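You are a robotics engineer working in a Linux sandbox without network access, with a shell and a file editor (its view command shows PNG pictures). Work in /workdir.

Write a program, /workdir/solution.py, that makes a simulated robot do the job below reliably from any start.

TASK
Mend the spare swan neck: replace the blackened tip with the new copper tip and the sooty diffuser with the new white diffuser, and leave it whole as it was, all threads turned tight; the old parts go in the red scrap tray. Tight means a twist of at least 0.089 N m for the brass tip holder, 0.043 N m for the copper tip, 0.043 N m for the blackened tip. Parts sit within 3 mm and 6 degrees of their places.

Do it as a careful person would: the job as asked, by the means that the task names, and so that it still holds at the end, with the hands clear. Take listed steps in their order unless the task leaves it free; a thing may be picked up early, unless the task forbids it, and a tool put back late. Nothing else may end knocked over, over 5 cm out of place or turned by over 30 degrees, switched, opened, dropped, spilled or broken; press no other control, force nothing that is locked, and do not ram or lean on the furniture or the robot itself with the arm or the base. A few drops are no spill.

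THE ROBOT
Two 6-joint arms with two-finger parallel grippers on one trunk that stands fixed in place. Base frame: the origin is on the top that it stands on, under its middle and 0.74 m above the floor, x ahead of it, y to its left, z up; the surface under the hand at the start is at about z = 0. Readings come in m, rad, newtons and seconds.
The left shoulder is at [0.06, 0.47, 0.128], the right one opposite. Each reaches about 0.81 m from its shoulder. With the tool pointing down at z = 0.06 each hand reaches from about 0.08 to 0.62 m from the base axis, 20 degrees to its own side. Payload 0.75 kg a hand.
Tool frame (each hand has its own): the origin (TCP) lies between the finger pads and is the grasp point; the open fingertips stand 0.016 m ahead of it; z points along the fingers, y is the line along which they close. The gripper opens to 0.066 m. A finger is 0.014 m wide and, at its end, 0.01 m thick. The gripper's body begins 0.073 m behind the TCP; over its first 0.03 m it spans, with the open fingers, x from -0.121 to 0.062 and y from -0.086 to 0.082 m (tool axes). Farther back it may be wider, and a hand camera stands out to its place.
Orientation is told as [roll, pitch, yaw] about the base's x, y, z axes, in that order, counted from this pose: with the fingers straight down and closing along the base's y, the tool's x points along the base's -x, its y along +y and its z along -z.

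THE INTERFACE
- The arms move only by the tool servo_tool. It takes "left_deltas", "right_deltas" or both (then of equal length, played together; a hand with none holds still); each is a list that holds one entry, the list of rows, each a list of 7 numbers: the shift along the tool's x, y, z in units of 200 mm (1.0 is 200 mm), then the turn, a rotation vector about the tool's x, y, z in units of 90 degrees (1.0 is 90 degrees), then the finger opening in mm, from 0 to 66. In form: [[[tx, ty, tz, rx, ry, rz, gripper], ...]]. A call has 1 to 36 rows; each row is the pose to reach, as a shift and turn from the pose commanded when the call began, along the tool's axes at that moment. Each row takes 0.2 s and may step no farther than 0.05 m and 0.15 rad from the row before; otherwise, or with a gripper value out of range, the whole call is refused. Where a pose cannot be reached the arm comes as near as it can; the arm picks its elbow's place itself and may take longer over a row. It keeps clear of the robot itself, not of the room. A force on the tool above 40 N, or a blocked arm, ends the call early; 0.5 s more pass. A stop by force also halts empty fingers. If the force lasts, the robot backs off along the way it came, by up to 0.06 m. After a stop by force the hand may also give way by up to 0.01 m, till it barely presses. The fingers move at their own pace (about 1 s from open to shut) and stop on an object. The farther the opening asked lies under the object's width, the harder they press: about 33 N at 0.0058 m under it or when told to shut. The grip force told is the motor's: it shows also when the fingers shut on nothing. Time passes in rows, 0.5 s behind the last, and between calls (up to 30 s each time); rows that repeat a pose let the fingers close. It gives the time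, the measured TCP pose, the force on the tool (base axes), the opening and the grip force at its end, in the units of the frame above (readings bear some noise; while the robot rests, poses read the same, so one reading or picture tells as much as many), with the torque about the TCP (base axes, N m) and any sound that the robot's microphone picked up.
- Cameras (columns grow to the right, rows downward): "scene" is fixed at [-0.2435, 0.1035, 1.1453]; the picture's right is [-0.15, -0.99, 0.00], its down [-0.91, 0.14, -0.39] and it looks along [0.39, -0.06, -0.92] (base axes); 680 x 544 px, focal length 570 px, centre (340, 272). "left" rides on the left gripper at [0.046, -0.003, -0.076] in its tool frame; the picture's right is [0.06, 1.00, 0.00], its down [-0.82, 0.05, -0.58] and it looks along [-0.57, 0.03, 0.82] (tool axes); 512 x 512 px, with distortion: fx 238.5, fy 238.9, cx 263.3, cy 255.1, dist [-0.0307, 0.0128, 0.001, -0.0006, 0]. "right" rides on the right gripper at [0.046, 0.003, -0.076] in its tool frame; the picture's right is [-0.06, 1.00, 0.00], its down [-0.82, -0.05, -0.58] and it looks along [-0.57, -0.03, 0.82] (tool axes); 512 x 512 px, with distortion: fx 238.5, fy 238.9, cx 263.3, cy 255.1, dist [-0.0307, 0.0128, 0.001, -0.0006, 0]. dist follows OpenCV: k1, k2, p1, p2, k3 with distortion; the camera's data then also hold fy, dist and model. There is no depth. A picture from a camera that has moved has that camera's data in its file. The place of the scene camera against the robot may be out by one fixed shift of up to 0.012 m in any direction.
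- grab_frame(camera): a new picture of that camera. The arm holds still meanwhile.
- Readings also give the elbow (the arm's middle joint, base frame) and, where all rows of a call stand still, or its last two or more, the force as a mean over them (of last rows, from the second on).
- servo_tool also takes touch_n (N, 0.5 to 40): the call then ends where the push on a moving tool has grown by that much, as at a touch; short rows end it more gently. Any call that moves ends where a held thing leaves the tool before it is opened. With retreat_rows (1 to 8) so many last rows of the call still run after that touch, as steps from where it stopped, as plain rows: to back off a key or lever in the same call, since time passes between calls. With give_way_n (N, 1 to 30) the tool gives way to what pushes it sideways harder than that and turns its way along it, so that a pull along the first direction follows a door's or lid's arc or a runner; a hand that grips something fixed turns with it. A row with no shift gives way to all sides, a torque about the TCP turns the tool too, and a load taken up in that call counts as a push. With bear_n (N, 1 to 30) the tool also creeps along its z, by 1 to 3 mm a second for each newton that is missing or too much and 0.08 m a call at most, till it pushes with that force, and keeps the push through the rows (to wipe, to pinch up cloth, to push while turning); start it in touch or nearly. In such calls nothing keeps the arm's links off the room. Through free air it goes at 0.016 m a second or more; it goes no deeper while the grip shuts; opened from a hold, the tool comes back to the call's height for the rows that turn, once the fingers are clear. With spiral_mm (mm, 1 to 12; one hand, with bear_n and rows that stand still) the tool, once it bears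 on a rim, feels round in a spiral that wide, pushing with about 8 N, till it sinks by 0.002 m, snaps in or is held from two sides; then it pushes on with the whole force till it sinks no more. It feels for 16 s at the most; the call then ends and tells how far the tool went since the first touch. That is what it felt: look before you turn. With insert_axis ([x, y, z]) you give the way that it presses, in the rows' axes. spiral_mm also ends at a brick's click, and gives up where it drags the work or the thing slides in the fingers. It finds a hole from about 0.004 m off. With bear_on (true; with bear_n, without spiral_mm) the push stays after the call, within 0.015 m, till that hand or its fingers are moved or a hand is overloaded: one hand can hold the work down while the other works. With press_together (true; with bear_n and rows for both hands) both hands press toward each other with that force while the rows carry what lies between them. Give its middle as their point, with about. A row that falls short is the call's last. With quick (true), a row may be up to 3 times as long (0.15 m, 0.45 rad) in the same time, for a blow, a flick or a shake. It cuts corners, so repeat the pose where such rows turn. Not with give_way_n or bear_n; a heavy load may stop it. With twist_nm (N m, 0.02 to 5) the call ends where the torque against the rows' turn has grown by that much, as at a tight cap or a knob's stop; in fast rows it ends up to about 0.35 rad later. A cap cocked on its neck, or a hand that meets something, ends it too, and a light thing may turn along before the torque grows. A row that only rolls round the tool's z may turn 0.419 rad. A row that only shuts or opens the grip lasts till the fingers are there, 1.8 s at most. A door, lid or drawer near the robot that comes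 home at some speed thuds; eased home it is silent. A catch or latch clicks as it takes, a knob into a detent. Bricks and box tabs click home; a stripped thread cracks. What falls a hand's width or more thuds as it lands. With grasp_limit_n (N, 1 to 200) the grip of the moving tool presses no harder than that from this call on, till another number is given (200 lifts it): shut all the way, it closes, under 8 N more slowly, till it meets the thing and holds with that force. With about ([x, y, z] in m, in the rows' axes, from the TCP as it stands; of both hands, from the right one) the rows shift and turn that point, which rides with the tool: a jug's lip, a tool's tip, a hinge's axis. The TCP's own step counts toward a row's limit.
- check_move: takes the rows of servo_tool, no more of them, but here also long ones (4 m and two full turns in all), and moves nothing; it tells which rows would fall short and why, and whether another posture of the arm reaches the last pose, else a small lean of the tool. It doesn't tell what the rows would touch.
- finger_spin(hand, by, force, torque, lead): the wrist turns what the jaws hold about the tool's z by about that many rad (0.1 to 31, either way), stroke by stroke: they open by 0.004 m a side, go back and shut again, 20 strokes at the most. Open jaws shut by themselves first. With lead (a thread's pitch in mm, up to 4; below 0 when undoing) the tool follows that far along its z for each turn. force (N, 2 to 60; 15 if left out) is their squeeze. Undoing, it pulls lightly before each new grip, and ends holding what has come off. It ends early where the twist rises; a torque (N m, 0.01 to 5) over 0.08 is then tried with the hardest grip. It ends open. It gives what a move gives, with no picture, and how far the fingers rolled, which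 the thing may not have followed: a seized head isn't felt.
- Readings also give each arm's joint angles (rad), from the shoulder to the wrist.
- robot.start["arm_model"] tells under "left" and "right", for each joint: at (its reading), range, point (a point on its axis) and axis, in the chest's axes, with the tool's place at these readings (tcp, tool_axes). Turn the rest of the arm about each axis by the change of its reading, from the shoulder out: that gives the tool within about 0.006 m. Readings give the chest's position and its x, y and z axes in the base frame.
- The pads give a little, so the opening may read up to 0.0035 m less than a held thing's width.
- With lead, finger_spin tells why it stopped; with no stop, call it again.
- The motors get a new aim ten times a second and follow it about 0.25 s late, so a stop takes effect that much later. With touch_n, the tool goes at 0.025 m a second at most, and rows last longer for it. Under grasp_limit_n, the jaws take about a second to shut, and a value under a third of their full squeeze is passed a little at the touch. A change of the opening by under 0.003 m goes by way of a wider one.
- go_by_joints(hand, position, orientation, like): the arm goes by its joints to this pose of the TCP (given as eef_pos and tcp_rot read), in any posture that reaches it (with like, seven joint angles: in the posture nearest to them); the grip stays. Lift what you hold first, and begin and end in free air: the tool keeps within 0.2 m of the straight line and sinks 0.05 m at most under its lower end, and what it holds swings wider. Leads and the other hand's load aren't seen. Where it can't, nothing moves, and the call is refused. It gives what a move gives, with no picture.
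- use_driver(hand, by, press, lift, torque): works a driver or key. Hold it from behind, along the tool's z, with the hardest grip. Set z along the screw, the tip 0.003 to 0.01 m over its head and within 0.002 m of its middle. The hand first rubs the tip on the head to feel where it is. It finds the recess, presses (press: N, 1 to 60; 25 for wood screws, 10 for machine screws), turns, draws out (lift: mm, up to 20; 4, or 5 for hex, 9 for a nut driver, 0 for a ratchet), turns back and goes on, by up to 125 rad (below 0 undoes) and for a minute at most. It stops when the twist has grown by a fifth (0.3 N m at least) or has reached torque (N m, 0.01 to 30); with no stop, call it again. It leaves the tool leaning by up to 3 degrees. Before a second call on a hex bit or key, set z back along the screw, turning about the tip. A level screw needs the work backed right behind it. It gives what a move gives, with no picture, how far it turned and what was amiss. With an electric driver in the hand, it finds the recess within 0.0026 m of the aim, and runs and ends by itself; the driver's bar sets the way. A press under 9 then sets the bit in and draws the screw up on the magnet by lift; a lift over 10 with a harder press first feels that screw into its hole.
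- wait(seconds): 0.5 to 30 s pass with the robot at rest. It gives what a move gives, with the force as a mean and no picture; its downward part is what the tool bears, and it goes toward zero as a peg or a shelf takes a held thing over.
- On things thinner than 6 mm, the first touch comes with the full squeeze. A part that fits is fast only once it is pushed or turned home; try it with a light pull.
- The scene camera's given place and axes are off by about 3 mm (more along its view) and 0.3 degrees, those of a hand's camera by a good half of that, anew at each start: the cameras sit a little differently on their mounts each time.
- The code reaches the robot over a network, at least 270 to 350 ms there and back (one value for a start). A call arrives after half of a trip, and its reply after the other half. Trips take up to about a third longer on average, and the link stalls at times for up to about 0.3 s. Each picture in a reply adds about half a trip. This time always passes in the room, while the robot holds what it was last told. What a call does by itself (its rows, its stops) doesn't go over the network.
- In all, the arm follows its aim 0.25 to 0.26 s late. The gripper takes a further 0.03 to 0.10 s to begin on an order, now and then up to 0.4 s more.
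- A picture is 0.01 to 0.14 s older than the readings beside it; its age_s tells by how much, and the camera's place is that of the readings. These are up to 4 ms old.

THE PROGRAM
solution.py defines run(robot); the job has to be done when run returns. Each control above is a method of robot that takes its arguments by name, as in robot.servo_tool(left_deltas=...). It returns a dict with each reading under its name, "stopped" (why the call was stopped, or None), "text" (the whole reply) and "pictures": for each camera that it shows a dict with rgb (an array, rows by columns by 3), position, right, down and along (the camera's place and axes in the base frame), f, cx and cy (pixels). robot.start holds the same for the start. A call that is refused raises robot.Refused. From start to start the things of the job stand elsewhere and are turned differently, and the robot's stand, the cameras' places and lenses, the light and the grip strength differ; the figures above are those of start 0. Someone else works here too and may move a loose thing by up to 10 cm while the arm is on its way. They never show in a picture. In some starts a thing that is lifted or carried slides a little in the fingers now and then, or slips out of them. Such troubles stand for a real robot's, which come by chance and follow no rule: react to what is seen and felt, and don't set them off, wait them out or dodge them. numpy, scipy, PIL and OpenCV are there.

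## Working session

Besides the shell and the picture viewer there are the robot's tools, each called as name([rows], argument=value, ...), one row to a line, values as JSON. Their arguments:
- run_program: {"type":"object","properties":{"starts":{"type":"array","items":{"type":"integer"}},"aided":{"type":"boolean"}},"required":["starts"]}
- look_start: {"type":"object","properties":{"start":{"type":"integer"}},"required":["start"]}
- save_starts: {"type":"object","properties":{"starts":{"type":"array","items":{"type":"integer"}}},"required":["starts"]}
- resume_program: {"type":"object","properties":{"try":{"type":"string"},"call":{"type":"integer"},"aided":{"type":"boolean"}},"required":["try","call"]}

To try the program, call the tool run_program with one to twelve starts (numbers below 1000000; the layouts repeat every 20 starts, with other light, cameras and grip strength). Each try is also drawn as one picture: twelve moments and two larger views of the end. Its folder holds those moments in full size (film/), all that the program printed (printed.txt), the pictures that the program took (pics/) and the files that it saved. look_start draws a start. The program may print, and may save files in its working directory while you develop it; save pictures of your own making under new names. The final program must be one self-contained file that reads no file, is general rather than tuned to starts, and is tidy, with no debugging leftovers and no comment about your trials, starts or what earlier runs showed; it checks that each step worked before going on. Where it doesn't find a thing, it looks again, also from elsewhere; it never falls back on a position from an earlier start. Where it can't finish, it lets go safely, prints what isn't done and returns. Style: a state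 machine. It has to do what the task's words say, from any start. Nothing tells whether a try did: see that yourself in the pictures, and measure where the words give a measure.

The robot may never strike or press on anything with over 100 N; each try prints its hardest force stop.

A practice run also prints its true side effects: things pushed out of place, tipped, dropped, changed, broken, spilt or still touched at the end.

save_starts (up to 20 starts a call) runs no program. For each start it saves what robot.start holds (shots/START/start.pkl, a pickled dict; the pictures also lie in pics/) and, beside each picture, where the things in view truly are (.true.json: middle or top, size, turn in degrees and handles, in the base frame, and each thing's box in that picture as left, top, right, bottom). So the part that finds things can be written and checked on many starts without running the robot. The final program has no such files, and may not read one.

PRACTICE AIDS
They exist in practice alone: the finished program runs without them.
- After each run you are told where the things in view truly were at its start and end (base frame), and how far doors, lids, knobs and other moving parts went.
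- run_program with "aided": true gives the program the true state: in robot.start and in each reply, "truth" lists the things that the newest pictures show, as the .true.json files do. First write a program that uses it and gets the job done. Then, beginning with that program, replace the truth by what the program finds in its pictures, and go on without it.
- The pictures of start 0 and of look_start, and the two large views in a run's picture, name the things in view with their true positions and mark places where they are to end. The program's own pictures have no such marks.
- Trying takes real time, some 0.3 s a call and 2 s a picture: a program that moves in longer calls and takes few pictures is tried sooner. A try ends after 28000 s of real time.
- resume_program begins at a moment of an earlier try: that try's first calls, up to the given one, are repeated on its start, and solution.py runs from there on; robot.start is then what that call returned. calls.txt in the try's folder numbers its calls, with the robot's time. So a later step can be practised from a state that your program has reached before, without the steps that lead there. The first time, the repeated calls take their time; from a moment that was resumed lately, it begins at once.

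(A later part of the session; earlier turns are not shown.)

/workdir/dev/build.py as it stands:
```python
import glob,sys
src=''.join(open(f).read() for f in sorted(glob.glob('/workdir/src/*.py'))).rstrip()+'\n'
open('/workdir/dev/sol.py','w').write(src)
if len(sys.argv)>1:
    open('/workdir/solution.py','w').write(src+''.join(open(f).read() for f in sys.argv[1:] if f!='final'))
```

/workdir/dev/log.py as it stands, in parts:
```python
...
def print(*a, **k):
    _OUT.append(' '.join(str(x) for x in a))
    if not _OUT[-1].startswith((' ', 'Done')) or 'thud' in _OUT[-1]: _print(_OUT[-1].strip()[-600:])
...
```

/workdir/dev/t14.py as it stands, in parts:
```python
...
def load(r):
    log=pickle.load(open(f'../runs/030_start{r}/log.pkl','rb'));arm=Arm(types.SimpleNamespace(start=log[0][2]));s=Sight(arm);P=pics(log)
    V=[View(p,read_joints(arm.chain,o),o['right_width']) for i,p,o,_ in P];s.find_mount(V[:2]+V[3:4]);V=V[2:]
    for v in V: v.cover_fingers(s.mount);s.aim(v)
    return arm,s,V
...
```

View /workdir/v/s.png

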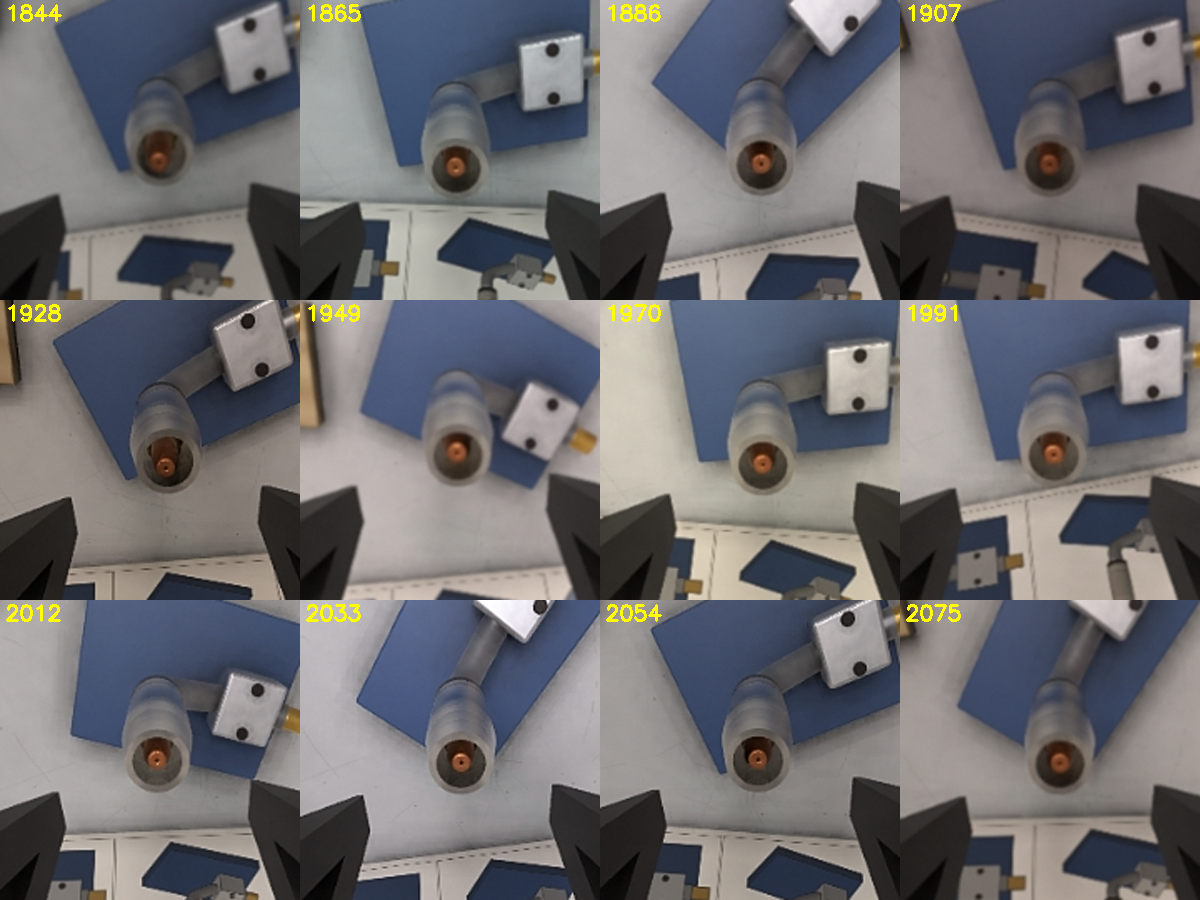

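run_program(starts=[2096,2117,2138,2159,2180,2201,2222,2243,2264,2285,2306,2327], aided=false)

```text
start 2096: the program ran to its end; ended at 1107 s after 533 calls; force stops 0; side effects: none; picture: runs/069_start2096/film.png
truly, at the start (base frame, m): swan neck holder middle [0.192, -0.062, 0.075], turned -99.0 degrees; white diffuser middle [0.121, -0.214, 0.028], turned -108.0 degrees; copper tip middle [0.156, -0.348, 0.015], turned -123.0 degrees; nickel gas shroud middle [0.188, -0.088, 0.154], turned -99.0 degrees; red scrap tray top [0.146, 0.14, 0.004], turned -101.0 degrees; spares board middle [0.112, -0.241, 0.013], turned -108.0 degrees
truly, at the end (base frame, m): swan neck holder middle [0.192, -0.062, 0.075], turned -99.0 degrees; nickel gas shroud middle [0.188, -0.088, 0.154], turned -97.0 degrees; blackened tip middle [0.149, 0.15, 0.009], turned -10.0 degrees; sooty diffuser middle [0.145, 0.126, 0.012], turned -87.0 degrees; red scrap tray top [0.147, 0.143, 0.004], turned -101.0 degrees; spares board middle [0.112, -0.241, 0.013], turned -108.0 degrees; neck leaflet middle [0.426, -0.045, 0.133], turned -81.0 degrees
Done: take the shroud off
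Done: tighten the holder, so that it stays when the tip is undone
Done: scrap the blackened tip
Done: take the holder off
Done: scrap the sooty diffuser
Done: fit the white diffuser
Done: screw the holder on
Done: screw the copper tip in
Done: push the shroud on

start 2117: the program ran to its end; ended at 1141 s after 532 calls; force stops 0; side effects: none; picture: runs/069_start2117/film.png
truly, at the start (base frame, m): swan neck holder middle [0.203, -0.057, 0.075], turned -40.0 degrees; white diffuser middle [0.104, -0.238, 0.028], turned -89.0 degrees; copper tip middle [0.207, -0.204, 0.015], turned 79.0 degrees; nickel gas shroud middle [0.223, -0.074, 0.154], turned -40.0 degrees; blackened tip middle [0.223, -0.074, 0.179], turned -40.0 degrees; red scrap tray top [0.168, 0.143, 0.004], turned -87.0 degrees; spares board middle [0.105, -0.266, 0.013], turned -89.0 degrees; neck leaflet middle [0.449, -0.04, 0.133], turned -81.0 degrees
truly, at the end (base frame, m): swan neck holder middle [0.203, -0.057, 0.075], turned -40.0 degrees; copper tip middle [0.223, -0.074, 0.179], turned -98.0 degrees; nickel gas shroud middle [0.223, -0.074, 0.154], turned -40.0 degrees; blackened tip middle [0.167, 0.154, 0.009], turned -12.0 degrees; sooty diffuser middle [0.17, 0.125, 0.012], turned -27.0 degrees; red scrap tray top [0.168, 0.147, 0.004], turned -87.0 degrees; spares board middle [0.105, -0.266, 0.013], turned -89.0 degrees; neck leaflet middle [0.449, -0.04, 0.133], turned -81.0 degrees
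Done: take the shroud off
Done: tighten the holder, so that it stays when the tip is undone
Done: scrap the blackened tip
Done: take the holder off
Done: scrap the sooty diffuser
Done: fit the white diffuser
Done: screw the holder on
Done: screw the copper tip in
Done: push the shroud on

start 2138: the program ran to its end; ended at 1140 s after 529 calls; force stops 0; side effects: none; picture: runs/069_start2138/film.png
truly, at the start (base frame, m): swan neck holder middle [0.205, -0.035, 0.075], turned -63.0 degrees; white diffuser middle [0.158, -0.252, 0.028], turned -61.0 degrees; copper tip middle [0.061, -0.223, 0.015], turned -167.0 degrees; nickel gas shroud middle [0.217, -0.058, 0.154], turned -63.0 degrees; blackened tip middle [0.217, -0.058, 0.179], turned -63.0 degrees; red scrap tray top [0.166, 0.154, 0.004], turned -91.0 degrees; spares board middle [0.171, -0.277, 0.013], turned -61.0 degrees; neck leaflet middle [0.462, -0.069, 0.133], turned -90.0 degrees
truly, at the end (base frame, m): swan neck holder middle [0.206, -0.035, 0.075], turned -63.0 degrees; nickel gas shroud middle [0.218, -0.059, 0.154], turned -65.0 degrees; blackened tip middle [0.164, 0.164, 0.009], turned -11.0 degrees; sooty diffuser middle [0.166, 0.136, 0.012], turned -53.0 degrees; red scrap tray top [0.166, 0.157, 0.004], turned -91.0 degrees; spares board middle [0.171, -0.277, 0.013], turned -61.0 degrees; neck leaflet middle [0.462, -0.069, 0.133], turned -90.0 degrees
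Done: take the shroud off
Done: tighten the holder, so that it stays when the tip is undone
Done: scrap the blackened tip
Done: take the holder off
Done: scrap the sooty diffuser
Done: fit the white diffuser
Done: screw the holder on
Done: screw the copper tip in
Done: push the shroud on

start 2159: the program ran to its end; ended at 1272 s after 619 calls; force stops 0; side effects: none; picture: runs/069_start2159/film.png
truly, at the start (base frame, m): swan neck holder middle [0.192, -0.068, 0.075], turned -113.0 degrees; white diffuser middle [0.091, -0.254, 0.028], turned -69.0 degrees; copper tip middle [0.07, -0.324, 0.029], turned -24.0 degrees; nickel gas shroud middle [0.181, -0.093, 0.154], turned -113.0 degrees; red scrap tray top [0.165, 0.156, 0.004], turned -118.0 degrees; spares board middle [0.101, -0.28, 0.013], turned -69.0 degrees
truly, at the end (base frame, m): swan neck holder middle [0.192, -0.068, 0.075], turned -113.0 degrees; nickel gas shroud middle [0.182, -0.093, 0.154], turned -113.0 degrees; blackened tip middle [0.173, 0.17, 0.009], turned -10.0 degrees; sooty diffuser middle [0.157, 0.145, 0.012], turned -103.0 degrees; red scrap tray top [0.165, 0.159, 0.004], turned -118.0 degrees; spares board middle [0.101, -0.28, 0.013], turned -69.0 degrees; neck leaflet middle [0.463, -0.086, 0.133], turned -100.0 degrees
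Done: move the copper tip, which the board could knock over
Done: take the shroud off
Done: tighten the holder, so that it stays when the tip is undone
Done: scrap the blackened tip
Done: take the holder off
Done: scrap the sooty diffuser
Done: fit the white diffuser
Done: screw the holder on
Done: screw the copper tip in
Done: push the shroud on

start 2180: the program ran to its end; ended at 1124 s after 513 calls; force stops 0; side effects: none; picture: runs/069_start2180/film.png
truly, at the start (base frame, m): swan neck holder middle [0.193, -0.061, 0.075], turned -75.0 degrees; white diffuser middle [0.162, -0.232, 0.028], turned -92.0 degrees; nickel gas shroud middle [0.2, -0.087, 0.154], turned -75.0 degrees; red scrap tray top [0.135, 0.139, 0.004], turned -98.0 degrees; spares board middle [0.162, -0.26, 0.013], turned -92.0 degrees; neck leaflet middle [0.44, -0.066, 0.133], turned -90.0 degrees
truly, at the end (base frame, m): swan neck holder middle [0.193, -0.061, 0.075], turned -75.0 degrees; nickel gas shroud middle [0.2, -0.087, 0.154], turned -75.0 degrees; blackened tip middle [0.136, 0.149, 0.009], turned -9.0 degrees; sooty diffuser middle [0.133, 0.124, 0.012], turned -60.0 degrees; red scrap tray top [0.136, 0.143, 0.004], turned -98.0 degrees; spares board middle [0.162, -0.26, 0.013], turned -92.0 degrees; neck leaflet middle [0.44, -0.066, 0.133], turned -90.0 degrees
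Done: take the shroud off
Done: tighten the holder, so that it stays when the tip is undone
Done: scrap the blackened tip
Done: take the holder off
Done: scrap the sooty diffuser
Done: fit the white diffuser
Done: screw the holder on
Done: screw the copper tip in
Done: push the shroud on

start 2201: the program ran to its end; ended at 1464 s after 674 calls; force stops 0; side effects: none; picture: runs/069_start2201/film.png
truly, at the start (base frame, m): swan neck holder middle [0.153, -0.068, 0.075], turned -55.0 degrees; white diffuser middle [0.149, -0.249, 0.028], turned -88.0 degrees; copper tip middle [0.062, -0.344, 0.015], turned -33.0 degrees; nickel gas shroud middle [0.168, -0.09, 0.154], turned -55.0 degrees; blackened tip middle [0.168, -0.09, 0.179], turned -55.0 degrees; red scrap tray top [0.163, 0.141, 0.004], turned -93.0 degrees; spares board middle [0.15, -0.277, 0.013], turned -88.0 degrees; neck leaflet middle [0.44, -0.053, 0.133], turned -108.0 degrees
truly, at the end (base frame, m): swan neck holder middle [0.153, -0.069, 0.075], turned -56.0 degrees; copper tip middle [0.168, -0.09, 0.179], turned 98.0 degrees; nickel gas shroud middle [0.168, -0.09, 0.154], turned -59.0 degrees; blackened tip middle [0.164, 0.147, 0.009], turned -11.0 degrees; sooty diffuser middle [0.163, 0.122, 0.012], turned -46.0 degrees; red scrap tray top [0.163, 0.143, 0.004], turned -93.0 degrees; spares board middle [0.15, -0.277, 0.013], turned -88.0 degrees; neck leaflet middle [0.44, -0.053, 0.133], turned -108.0 degrees
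Done: take the shroud off
Done: tighten the holder, so that it stays when the tip is undone
Done: scrap the blackened tip
Done: take the holder off
Done: scrap the sooty diffuser
Done: fit the white diffuser
Done: screw the holder on
Done: screw the copper tip in
Done: push the shroud on

start 2222: the program ran to its end; ended at 1154 s after 539 calls; force stops 0; side effects: none; picture: runs/069_start2222/film.png
truly, at the start (base frame, m): swan neck holder middle [0.197, -0.062, 0.075], turned -143.0 degrees; white diffuser middle [0.168, -0.227, 0.028], turned -92.0 degrees; copper tip middle [0.087, -0.198, 0.015], turned -148.0 degrees; nickel gas shroud middle [0.176, -0.078, 0.154], turned -143.0 degrees; red scrap tray top [0.137, 0.149, 0.004], turned -69.0 degrees; spares board middle [0.167, -0.255, 0.013], turned -92.0 degrees; neck leaflet middle [0.449, -0.071, 0.133], turned -101.0 degrees
truly, at the end (base frame, m): swan neck holder middle [0.197, -0.062, 0.075], turned -143.0 degrees; nickel gas shroud middle [0.176, -0.078, 0.154], turned -144.0 degrees; blackened tip middle [0.13, 0.159, 0.009], turned 173.0 degrees; sooty diffuser middle [0.144, 0.138, 0.012], turned -135.0 degrees; red scrap tray top [0.137, 0.152, 0.004], turned -69.0 degrees; spares board middle [0.167, -0.255, 0.013], turned -92.0 degrees; neck leaflet middle [0.449, -0.071, 0.133], turned -101.0 degrees
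Done: take the shroud off
Done: tighten the holder, so that it stays when the tip is undone
Done: scrap the blackened tip
Done: take the holder off
Done: scrap the sooty diffuser
Done: fit the white diffuser
Done: screw the holder on
Done: screw the copper tip in
Done: push the shroud on

start 2243: the program ran to its end; ended at 1775 s after 752 calls; force stops 0; side effects: none; picture: runs/069_start2243/film.png
truly, at the start (base frame, m): swan neck holder middle [0.18, -0.064, 0.075], turned -144.0 degrees; white diffuser middle [0.109, -0.234, 0.028], turned -106.0 degrees; copper tip middle [0.13, -0.366, 0.015], turned -117.0 degrees; nickel gas shroud middle [0.159, -0.079, 0.154], turned -144.0 degrees; red scrap tray top [0.157, 0.155, 0.004], turned -104.0 degrees; neck leaflet middle [0.447, -0.086, 0.133], turned -91.0 degrees; spares board middle [0.101, -0.261, 0.013], turned -106.0 degrees
truly, at the end (base frame, m): swan neck holder middle [0.18, -0.064, 0.075], turned -143.0 degrees; copper tip middle [0.159, -0.079, 0.179], turned 62.0 degrees; nickel gas shroud middle [0.157, -0.079, 0.155], turned -160.0 degrees; blackened tip middle [0.159, 0.168, 0.009], turned 170.0 degrees; sooty diffuser middle [0.152, 0.138, 0.012], turned -141.0 degrees; red scrap tray top [0.157, 0.158, 0.004], turned -104.0 degrees; spares board middle [0.101, -0.261, 0.013], turned -106.0 degrees; neck leaflet middle [0.447, -0.086, 0.133], turned -91.0 degrees
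park: the shroud does not stand where it was put
park: the shroud does not stand where it was put
Done: take the shroud off
Done: tighten the holder, so that it stays when the tip is undone
Done: scrap the blackened tip
Done: take the holder off
Done: scrap the sooty diffuser
Done: fit the white diffuser
Done: screw the holder on
Done: screw the copper tip in
Done: push the shroud on

start 2264: the program ran to its end; ended at 2051 s after 995 calls; force stops 0; side effects: none; picture: runs/069_start2264/film.png
truly, at the start (base frame, m): swan neck holder middle [0.226, -0.046, 0.075], turned -75.0 degrees; white diffuser middle [0.145, -0.201, 0.028], turned -109.0 degrees; copper tip middle [0.038, -0.262, 0.015], turned -25.0 degrees; nickel gas shroud middle [0.233, -0.072, 0.154], turned -75.0 degrees; blackened tip middle [0.233, -0.072, 0.179], turned -75.0 degrees; red scrap tray top [0.126, 0.138, 0.004], turned -86.0 degrees; neck leaflet middle [0.45, -0.092, 0.133], turned -86.0 degrees; spares board middle [0.135, -0.227, 0.013], turned -109.0 degrees
truly, at the end (base frame, m): swan neck holder middle [0.226, -0.046, 0.075], turned -75.0 degrees; nickel gas shroud middle [0.233, -0.072, 0.154], turned -70.0 degrees; blackened tip middle [0.119, 0.149, 0.009], turned -9.0 degrees; sooty diffuser middle [0.127, 0.122, 0.012], turned -56.0 degrees; red scrap tray top [0.126, 0.141, 0.004], turned -86.0 degrees; spares board middle [0.135, -0.227, 0.013], turned -109.0 degrees; neck leaflet middle [0.45, -0.092, 0.133], turned -86.0 degrees
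Done: take the shroud off
Done: tighten the holder, so that it stays when the tip is undone
Done: scrap the blackened tip
Done: take the holder off
Done: scrap the sooty diffuser
Done: fit the white diffuser
mount: the part has slipped out of the fingers
mount: the part has slipped out of the fingers
grip_loose: the tip holder has moved
Done: screw the holder on
Done: screw the copper tip in
Done: push the shroud on

start 2285: the program ran to its end; ended at 1187 s after 550 calls; force stops 0; side effects: none; picture: runs/069_start2285/film.png
truly, at the start (base frame, m): swan neck holder middle [0.22, -0.056, 0.075], turned -85.0 degrees; white diffuser middle [0.143, -0.214, 0.028], turned -107.0 degrees; copper tip middle [0.127, -0.135, 0.015], turned 86.0 degrees; nickel gas shroud middle [0.222, -0.082, 0.154], turned -85.0 degrees; blackened tip middle [0.222, -0.082, 0.179], turned -85.0 degrees; red scrap tray top [0.153, 0.133, 0.004], turned -71.0 degrees; neck leaflet middle [0.422, -0.091, 0.133], turned -97.0 degrees; spares board middle [0.135, -0.241, 0.013], turned -107.0 degrees
truly, at the end (base frame, m): swan neck holder middle [0.22, -0.055, 0.075], turned -85.0 degrees; nickel gas shroud middle [0.223, -0.082, 0.154], turned -90.0 degrees; blackened tip middle [0.146, 0.144, 0.009], turned -7.0 degrees; sooty diffuser middle [0.16, 0.116, 0.012], turned -82.0 degrees; red scrap tray top [0.154, 0.135, 0.004], turned -71.0 degrees; spares board middle [0.135, -0.241, 0.013], turned -107.0 degrees; neck leaflet middle [0.422, -0.091, 0.133], turned -97.0 degrees
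Done: take the shroud off
Done: tighten the holder, so that it stays when the tip is undone
Done: scrap the blackened tip
Done: take the holder off
Done: scrap the sooty diffuser
Done: fit the white diffuser
Done: screw the holder on
Done: screw the copper tip in
Done: push the shroud on

start 2306: the program ran to its end; ended at 1161 s after 535 calls; force stops 0; side effects: none; picture: runs/069_start2306/film.png
truly, at the start (base frame, m): swan neck holder middle [0.181, -0.037, 0.075], turned -45.0 degrees; white diffuser middle [0.141, -0.251, 0.028], turned -107.0 degrees; copper tip middle [0.222, -0.339, 0.015], turned -68.0 degrees; nickel gas shroud middle [0.2, -0.055, 0.154], turned -45.0 degrees; red scrap tray top [0.167, 0.16, 0.004], turned -86.0 degrees; spares board middle [0.133, -0.278, 0.013], turned -107.0 degrees
truly, at the end (base frame, m): swan neck holder middle [0.181, -0.037, 0.075], turned -45.0 degrees; nickel gas shroud middle [0.201, -0.056, 0.155], turned -41.0 degrees; blackened tip middle [0.162, 0.173, 0.009], turned -14.0 degrees; sooty diffuser middle [0.17, 0.147, 0.012], turned -37.0 degrees; red scrap tray top [0.167, 0.163, 0.004], turned -86.0 degrees; spares board middle [0.133, -0.278, 0.013], turned -107.0 degrees; neck leaflet middle [0.435, -0.031, 0.133], turned -78.0 degrees
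Done: take the shroud off
Done: tighten the holder, so that it stays when the tip is undone
Done: scrap the blackened tip
Done: take the holder off
Done: scrap the sooty diffuser
Done: fit the white diffuser
Done: screw the holder on
Done: screw the copper tip in
Done: push the shroud on

start 2327: the program ran to its end; ended at 1081 s after 513 calls; force stops 0; side effects: none; picture: runs/069_start2327/film.png
truly, at the start (base frame, m): swan neck holder middle [0.183, -0.07, 0.075], turned -78.0 degrees; white diffuser middle [0.129, -0.233, 0.028], turned -83.0 degrees; copper tip middle [0.205, -0.198, 0.015], turned 97.0 degrees; nickel gas shroud middle [0.189, -0.096, 0.154], turned -78.0 degrees; blackened tip middle [0.189, -0.096, 0.179], turned -78.0 degrees; red scrap tray top [0.148, 0.121, 0.004], turned -83.0 degrees; spares board middle [0.132, -0.261, 0.013], turned -83.0 degrees; neck leaflet middle [0.42, -0.067, 0.133], turned -103.0 degrees
truly, at the end (base frame, m): swan neck holder middle [0.183, -0.07, 0.075], turned -78.0 degrees; copper tip middle [0.189, -0.096, 0.179], turned 3.0 degrees; nickel gas shroud middle [0.189, -0.096, 0.154], turned -78.0 degrees; blackened tip middle [0.145, 0.132, 0.009], turned -11.0 degrees; sooty diffuser middle [0.152, 0.107, 0.012], turned -69.0 degrees; red scrap tray top [0.148, 0.124, 0.004], turned -83.0 degrees; spares board middle [0.132, -0.261, 0.013], turned -83.0 degrees; neck leaflet middle [0.42, -0.067, 0.133], turned -103.0 degrees
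Done: take the shroud off
Done: tighten the holder, so that it stays when the tip is undone
Done: scrap the blackened tip
Done: take the holder off
Done: scrap the sooty diffuser
Done: fit the white diffuser
Done: screw the holder on
Done: screw the copper tip in
Done: push the shroud on
```

```bash
cd /workdir; python3 - <<'E'
import cv2,glob,numpy as np
for k,name in ((-2,'s'),(-1,'s2')):
    ims=[]
    for d in sorted(glob.glob('/workdir/runs/069_start*')):
        f=sorted(glob.glob(d+'/pics/*_right.png'))[k]
        im=cv2.imread(f)[120:270,185:335]; im=cv2.resize(im,(300,300),interpolation=cv2.INTER_CUBIC); cv2.putText(im,d[-4:],(5,20),0,.7,(0,255,255),2); ims.append(im)
    cv2.imwrite(f'/workdir/v/{name}.png',np.vstack([np.hstack(ims[i:i+4]) for i in (0,4,8)]))
E
```

```text
(no output)
```

View /workdir/v/s.png

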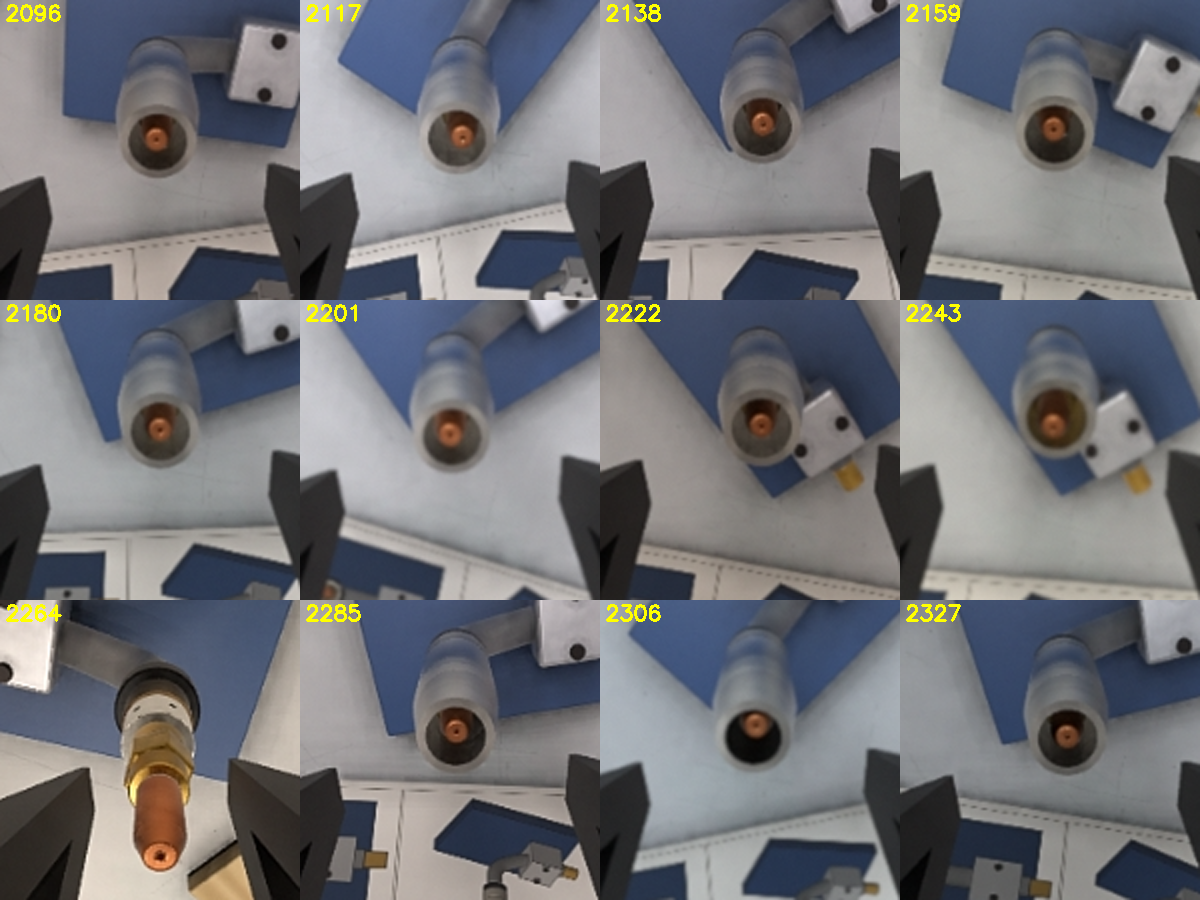

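View /workdir/runs/069_start2243/film.png

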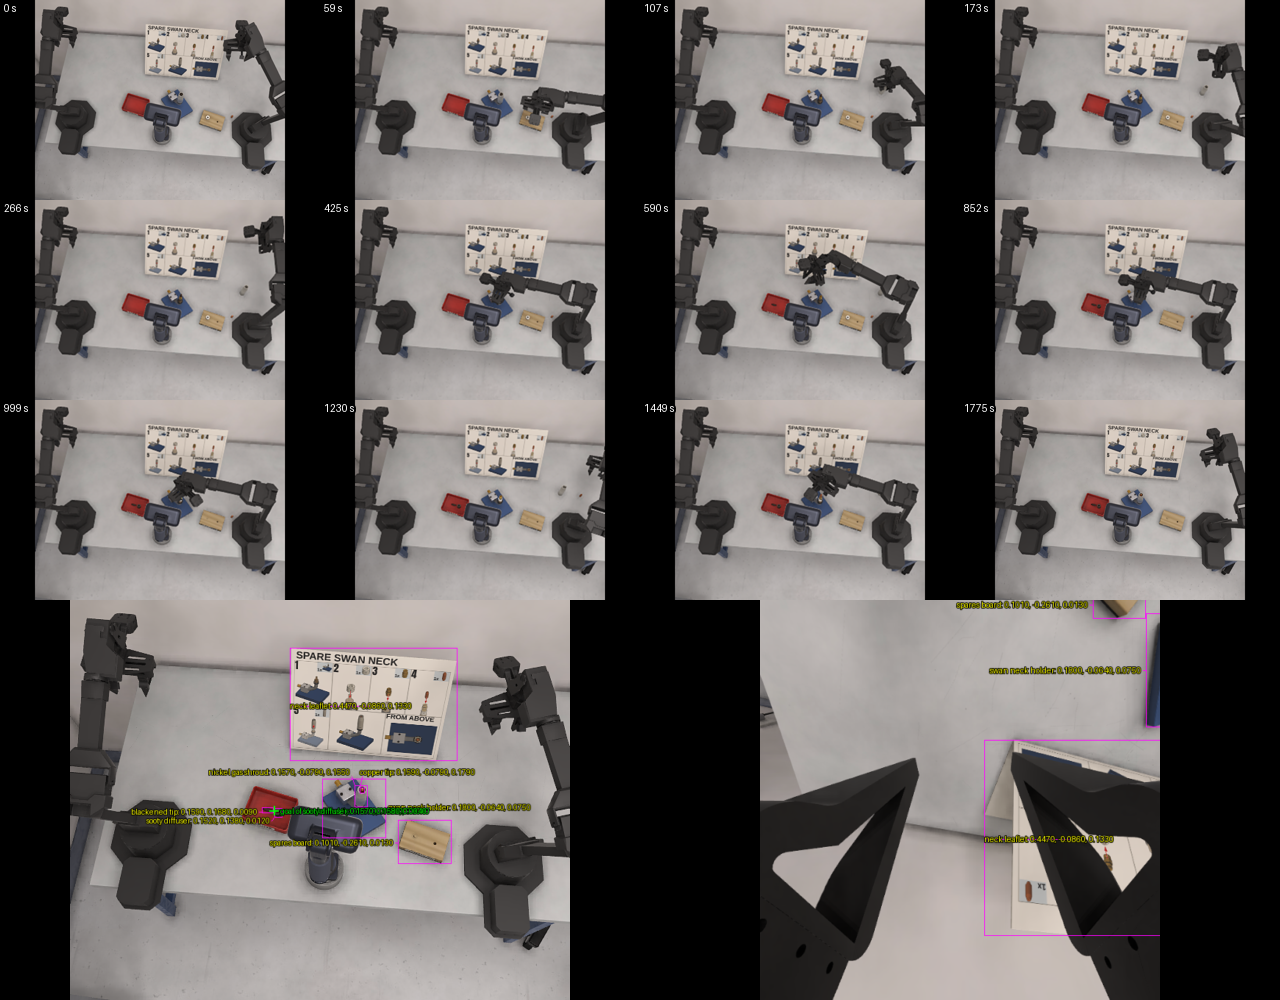

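View /workdir/runs/069_start2264/film.png

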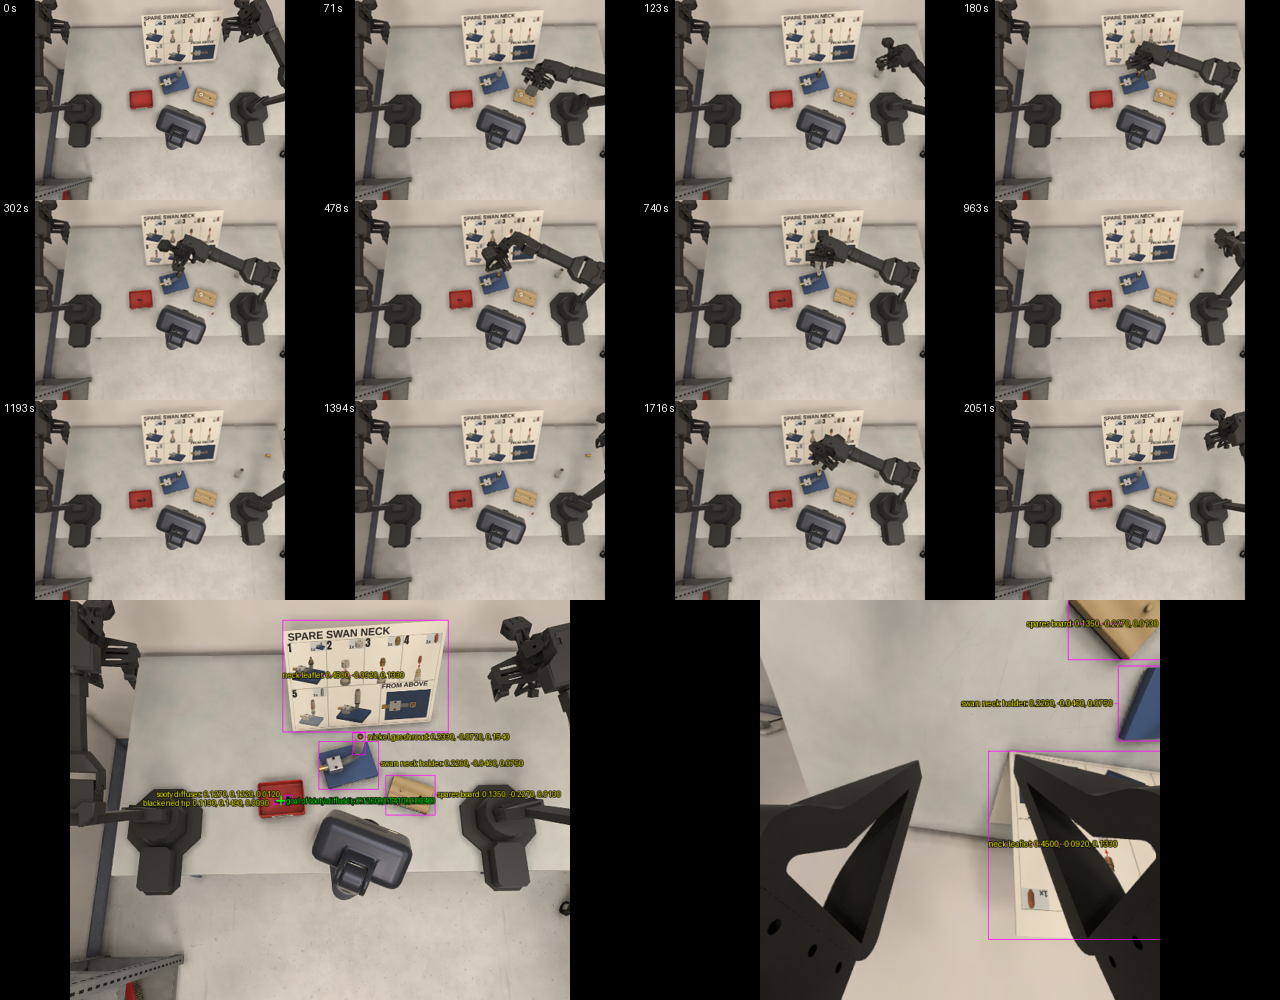

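```bash
cd /workdir; python3 dev/build.py dev/log.py; python3 -c "import solution"
```

```text
(no output)
```

run_program(starts=[2243,2201,1949,2264], aided=true)

```text
start 2243: the program ran to its end; ended at 1461 s after 630 calls; force stops 0; side effects: none; picture: runs/070_start2243/film.png
truly, at the start (base frame, m): swan neck holder middle [0.18, -0.064, 0.075], turned -144.0 degrees; white diffuser middle [0.109, -0.234, 0.028], turned -106.0 degrees; copper tip middle [0.13, -0.366, 0.015], turned -117.0 degrees; nickel gas shroud middle [0.159, -0.079, 0.154], turned -144.0 degrees; red scrap tray top [0.157, 0.155, 0.004], turned -104.0 degrees; neck leaflet middle [0.447, -0.086, 0.133], turned -91.0 degrees; spares board middle [0.101, -0.261, 0.013], turned -106.0 degrees
truly, at the end (base frame, m): swan neck holder middle [0.18, -0.064, 0.075], turned -143.0 degrees; nickel gas shroud middle [0.16, -0.08, 0.155], turned -146.0 degrees; blackened tip middle [0.159, 0.168, 0.009], turned 170.0 degrees; sooty diffuser middle [0.155, 0.143, 0.012], turned -141.0 degrees; red scrap tray top [0.157, 0.157, 0.004], turned -104.0 degrees; spares board middle [0.101, -0.261, 0.013], turned -106.0 degrees; neck leaflet middle [0.447, -0.086, 0.133], turned -91.0 degrees
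cpu 130 calls 631 pics 117

start 2201: the program ran to its end; ended at 1246 s after 605 calls; force stops 0; side effects: none; picture: runs/070_start2201/film.png
truly, at the start (base frame, m): swan neck holder middle [0.153, -0.068, 0.075], turned -55.0 degrees; white diffuser middle [0.149, -0.249, 0.028], turned -88.0 degrees; copper tip middle [0.062, -0.344, 0.015], turned -33.0 degrees; nickel gas shroud middle [0.168, -0.09, 0.154], turned -55.0 degrees; blackened tip middle [0.168, -0.09, 0.179], turned -55.0 degrees; red scrap tray top [0.163, 0.141, 0.004], turned -93.0 degrees; spares board middle [0.15, -0.277, 0.013], turned -88.0 degrees; neck leaflet middle [0.44, -0.053, 0.133], turned -108.0 degrees
truly, at the end (base frame, m): swan neck holder middle [0.153, -0.068, 0.075], turned -56.0 degrees; copper tip middle [0.168, -0.09, 0.179], turned 98.0 degrees; nickel gas shroud middle [0.168, -0.09, 0.154], turned -59.0 degrees; blackened tip middle [0.164, 0.152, 0.009], turned -11.0 degrees; sooty diffuser middle [0.164, 0.127, 0.012], turned -50.0 degrees; red scrap tray top [0.163, 0.142, 0.004], turned -93.0 degrees; spares board middle [0.15, -0.277, 0.013], turned -88.0 degrees; neck leaflet middle [0.44, -0.053, 0.133], turned -108.0 degrees
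cpu 74 calls 606 pics 99

start 1949: the program ran to its end; ended at 1414 s after 614 calls; force stops 0; side effects: none; picture: runs/070_start1949/film.png
truly, at the start (base frame, m): swan neck holder middle [0.174, -0.059, 0.075], turned -112.0 degrees; white diffuser middle [0.167, -0.218, 0.028], turned -91.0 degrees; copper tip middle [0.088, -0.199, 0.015], turned 81.0 degrees; nickel gas shroud middle [0.164, -0.084, 0.154], turned -112.0 degrees; blackened tip middle [0.164, -0.084, 0.179], turned -112.0 degrees; red scrap tray top [0.112, 0.154, 0.004], turned -112.0 degrees; spares board middle [0.166, -0.246, 0.013], turned -91.0 degrees; neck leaflet middle [0.448, -0.074, 0.133], turned -81.0 degrees
truly, at the end (base frame, m): swan neck holder middle [0.174, -0.06, 0.075], turned -112.0 degrees; copper tip middle [0.164, -0.084, 0.179], turned -141.0 degrees; nickel gas shroud middle [0.165, -0.084, 0.154], turned -112.0 degrees; blackened tip middle [0.119, 0.163, 0.009], turned -4.0 degrees; sooty diffuser middle [0.104, 0.139, 0.012], turned -101.0 degrees; red scrap tray top [0.112, 0.156, 0.004], turned -112.0 degrees; spares board middle [0.166, -0.246, 0.013], turned -91.0 degrees; neck leaflet middle [0.448, -0.074, 0.133], turned -81.0 degrees
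cpu 124 calls 615 pics 115

start 2264: the program ran to its end; ended at 1130 s after 523 calls; force stops 0; side effects: none; picture: runs/070_start2264/film.png
truly, at the start (base frame, m): swan neck holder middle [0.226, -0.046, 0.075], turned -75.0 degrees; white diffuser middle [0.145, -0.201, 0.028], turned -109.0 degrees; copper tip middle [0.038, -0.262, 0.015], turned -25.0 degrees; nickel gas shroud middle [0.233, -0.072, 0.154], turned -75.0 degrees; blackened tip middle [0.233, -0.072, 0.179], turned -75.0 degrees; red scrap tray top [0.126, 0.138, 0.004], turned -86.0 degrees; neck leaflet middle [0.45, -0.092, 0.133], turned -86.0 degrees; spares board middle [0.135, -0.227, 0.013], turned -109.0 degrees
truly, at the end (base frame, m): swan neck holder middle [0.226, -0.046, 0.075], turned -75.0 degrees; nickel gas shroud middle [0.234, -0.071, 0.154], turned -74.0 degrees; blackened tip middle [0.129, 0.144, 0.009], turned -7.0 degrees; sooty diffuser middle [0.128, 0.116, 0.012], turned -56.0 degrees; red scrap tray top [0.126, 0.141, 0.004], turned -86.0 degrees; spares board middle [0.135, -0.227, 0.013], turned -109.0 degrees; neck leaflet middle [0.45, -0.092, 0.133], turned -86.0 degrees
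cpu 53 calls 524 pics 89
```

```bash
cd /workdir; cp dev/solution_068.txt solution.py; for s in 2243 1949 2201; do echo == $s; grep -E "^    (park|grip_loose|refine|shows_on_neck) |^Done" runs/070_start$s/detail.txt | sed -E 's/ moved.* share/ share/' | cut -c1-90 | paste - - ; done; python3 - <<'E'
import pickle,glob,collections,numpy as np
for d in sorted(glob.glob('/workdir/runs/070_*')):
    F=pickle.load(open(d+'/fits.pkl','rb'));m=collections.defaultdict(list)
    for f in F: m[f[0]].append(f[5])
    print(d[-4:],{k:round(float(min(v)),2) for k,v in m.items()})
E
```

```text
== 2243
    park [50] at [ 274.6 -419.1   -2.6] share 0.55	Done: take the shroud off
Done: tighten the holder, so that it stays when the tip is undone	Done: scrap the blackened tip
    park [187] at [ 261.1 -530.1   -3.7] share 0.96	Done: take the holder off
Done: scrap the sooty diffuser	    refine [220] at [ 101.8 -233.5   16.3] share 0.84
    grip_loose [226] at [ 102.2 -233.2   16.3] share 0.81	    shows_on_neck [255] at [152.3 -79.3 124. ] share 0.71
Done: fit the white diffuser	    refine [264] at [ 261.2 -530.    -4.8] share 0.79
    grip_loose [268] at [ 261.7 -530.2   -4.8] share 0.97	    shows_on_neck [368] at [152.2 -78.8 140.1] share 0.77
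Done: screw the holder on	    refine [376] at [ 122.5 -366.8   -3.1] share 0.87
    grip_loose [403] at [ 122.9 -366.4   -3.1] share 0.96	    park [426] at [ 260.4 -530.9   -6. ] share 0.96
    refine [434] at [ 259.9 -530.    -2.5] share 0.89	    grip_loose [440] at [ 259.9 -530.4   -2.5] share 0.96
    shows_on_neck [534] at [152.2 -78.8 160.5] share 0.72	Done: screw the copper tip in
    refine [542] at [ 274.6 -418.9   -3.8] share 0.61	    refine [550] at [ 273.4 -419.2   -4.4] share 0.63
    refine [559] at [193.8   8.9  29.3] share 0.28	    refine [566] at [167.3 -65.1  30.2] share 0.20
    refine [579] at [153.7 -50.6  30.1] share 0.11	    refine [592] at [156.  -77.6  18.7] share 0.26
    grip_loose [601] at [ 274.1 -419.2   -4.4] share 0.56	    shows_on_neck [628] at [151.9 -78.6 108.9] share 0.88
    shows_on_neck [628] at [152.  -78.5 108.9] share 0.89	    shows_on_neck [628] at [152.8 -77.6 103.9] share 0.49
    shows_on_neck [628] at [151.9 -78.7 108.9] share 0.90	    shows_on_neck [628] at [152.1 -78.6 108.9] share 0.89
    shows_on_neck [628] at [153.2 -78.3 106.2] share 0.47	    shows_on_neck [628] at [152.1 -79.2 107.5] share 0.46
    shows_on_neck [628] at [153.1 -79.2 108.3] share 0.47	    shows_on_neck [628] at [153.7 -78.8 105.9] share 0.41
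Done: push the shroud on	
== 1949
    park [53] at [ 272.2 -419.8   -4.3] share 0.60	Done: take the shroud off
Done: tighten the holder, so that it stays when the tip is undone	Done: scrap the blackened tip
    park [191] at [ 259.9 -530.3   -5.6] share 0.93	Done: take the holder off
Done: scrap the sooty diffuser	    refine [226] at [ 167.9 -221.7   15.3] share 0.83
    grip_loose [232] at [ 167.7 -221.2   15.3] share 0.91	    shows_on_neck [268] at [168.7 -87.7 123.8] share 0.71
Done: fit the white diffuser	    refine [277] at [ 259.3 -530.5   -5.7] share 0.77
    grip_loose [283] at [ 260.4 -529.9   -5.7] share 0.92	    shows_on_neck [385] at [168.2 -87.6 139.5] share 0.88
Done: screw the holder on	    refine [393] at [  89.  -200.8   -3.6] share 0.96
    grip_loose [399] at [  89.1 -200.3   -3.6] share 0.83	    shows_on_neck [495] at [168.5 -87.4 159.7] share 0.75
Done: screw the copper tip in	    refine [503] at [ 272.3 -419.9   -4.9] share 0.59
    refine [512] at [ 396.1 -287.8    6.9] share 0.17	    refine [521] at [ 271.6 -420.2   -5.1] share 0.65
    refine [529] at [209.8  -7.6  32.2] share 0.40	    refine [534] at [188.7 -44.5  13.8] share 0.21
    refine [541] at [103.4 -81.4  30.4] share 0.19	    refine [549] at [ 124.3 -295.6   21.1] share 0.38
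    refine [558] at [ 476.9 -283.4   10. ] share 0.38	    grip_loose [577] at [ 271.8 -419.8   -5.1] share 0.58
    shows_on_neck [612] at [167.  -88.1 104.1] share 0.70	    shows_on_neck [612] at [168.1 -87.9 108. ] share 0.87
    shows_on_neck [612] at [167.4 -85.7 105.1] share 0.42	    shows_on_neck [612] at [168.3 -88.1 108. ] share 0.89
    shows_on_neck [612] at [168.3 -88.  108. ] share 0.89	    shows_on_neck [612] at [169.7 -86.7 105. ] share 0.38
    shows_on_neck [612] at [168.7 -88.4 104.4] share 0.67	    shows_on_neck [612] at [168.7 -88.1 107.9] share 0.90
    shows_on_neck [612] at [170.8 -86.4 105.9] share 0.39	Done: push the shroud on
== 2201
    park [55] at [ 273.3 -420.4   -2.9] share 0.60	Done: take the shroud off
Done: tighten the holder, so that it stays when the tip is undone	Done: scrap the blackened tip
    park [196] at [ 260.9 -530.2   -4. ] share 0.92	Done: take the holder off
Done: scrap the sooty diffuser	    refine [231] at [ 148.7 -249.4   17.3] share 0.87
    grip_loose [237] at [ 148.8 -248.8   17.3] share 0.82	    shows_on_neck [264] at [169.9 -90.6 126. ] share 0.73
Done: fit the white diffuser	    refine [273] at [ 260.5 -530.2   -5. ] share 0.87
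    grip_loose [279] at [ 261.  -530.4   -5. ] share 0.88	    shows_on_neck [380] at [169.7 -91.  140.7] share 0.79
Done: screw the holder on	    refine [388] at [  59.9 -343.9   -1.2] share 0.94
    grip_loose [413] at [  60.2 -343.1   -1.2] share 0.87	    park [437] at [ 260.  -530.5   -4.5] share 0.96
    refine [445] at [ 259.2 -530.2   -3.9] share 0.99	    grip_loose [451] at [ 260.  -530.3   -3.9] share 0.89
    shows_on_neck [550] at [169.8 -91.1 161.8] share 0.74	Done: screw the copper tip in
    refine [558] at [ 273.3 -420.2   -3.9] share 0.63	    refine [569] at [ 272.7 -420.4   -3.7] share 0.66
    grip_loose [575] at [ 272.9 -420.2   -3.7] share 0.61	    shows_on_neck [603] at [169.6 -92.6 107.6] share 0.39
    shows_on_neck [603] at [169.8 -91.8 109.8] share 0.87	    shows_on_neck [603] at [167.7 -90.9 109.6] share 0.72
    shows_on_neck [603] at [170.2 -92.  106.3] share 0.65	    shows_on_neck [603] at [169.9 -91.8 109.8] share 0.88
    shows_on_neck [603] at [169.6 -91.4 109.8] share 0.88	    shows_on_neck [603] at [170.6 -91.8 106.9] share 0.52
    shows_on_neck [603] at [170.1 -91.7 109.8] share 0.89	    shows_on_neck [603] at [169.8 -90.7 109.8] share 0.83
Done: push the shroud on	
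1949 {'track_neck': 0.61, 'look': 0.36, 'park': 0.6, 'grip_loose': 0.58, 'shows_on_neck': 0.38}
2201 {'track_neck': 0.61, 'look': 0.32, 'park': 0.6, 'grip_loose': 0.61, 'shows_on_neck': 0.39}
2243 {'track_neck': 0.6, 'look': 0.43, 'park': 0.55, 'grip_loose': 0.56, 'shows_on_neck': 0.41}
2264 {'track_neck': 0.63, 'look': 0.52, 'park': 0.68, 'grip_loose': 0.71, 'shows_on_neck': 0.4}
```

```bash
cd /workdir; ls runs/069_start2243/pics | grep png | sed -n 12,32p | tr '\n' ' '; python3 - <<'E'
import cv2,glob,numpy as np,json
fs=sorted(glob.glob('/workdir/runs/069_start2243/pics/*_right.png'))[12:30]
ims=[]
for f in fs:
    im=cv2.imread(f)[80:432,87:439]; im=cv2.resize(im,(250,250)); p=json.load(open(f[:-3]+'json'))
    cv2.putText(im,f[-13:-10]+' z%d'%(1000*p['position'][2]),(5,20),0,.6,(0,255,255),2); ims.append(im)
cv2.imwrite('/workdir/v/s.png',np.vstack([np.hstack(ims[i:i+6]) for i in (0,6,12)]))
E
```

```text
026_right.png 029_right.png 032_right.png 038_right.png 041_right.png 048_right.png 053_right.png 067_right.png 079_right.png 082_right.png 086_right.png 089_right.png 092_right.png 095_right.png 098_right.png 100_right.png 103_right.png 106_right.png 108_right.png 111_right.png 115_right.png 
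```

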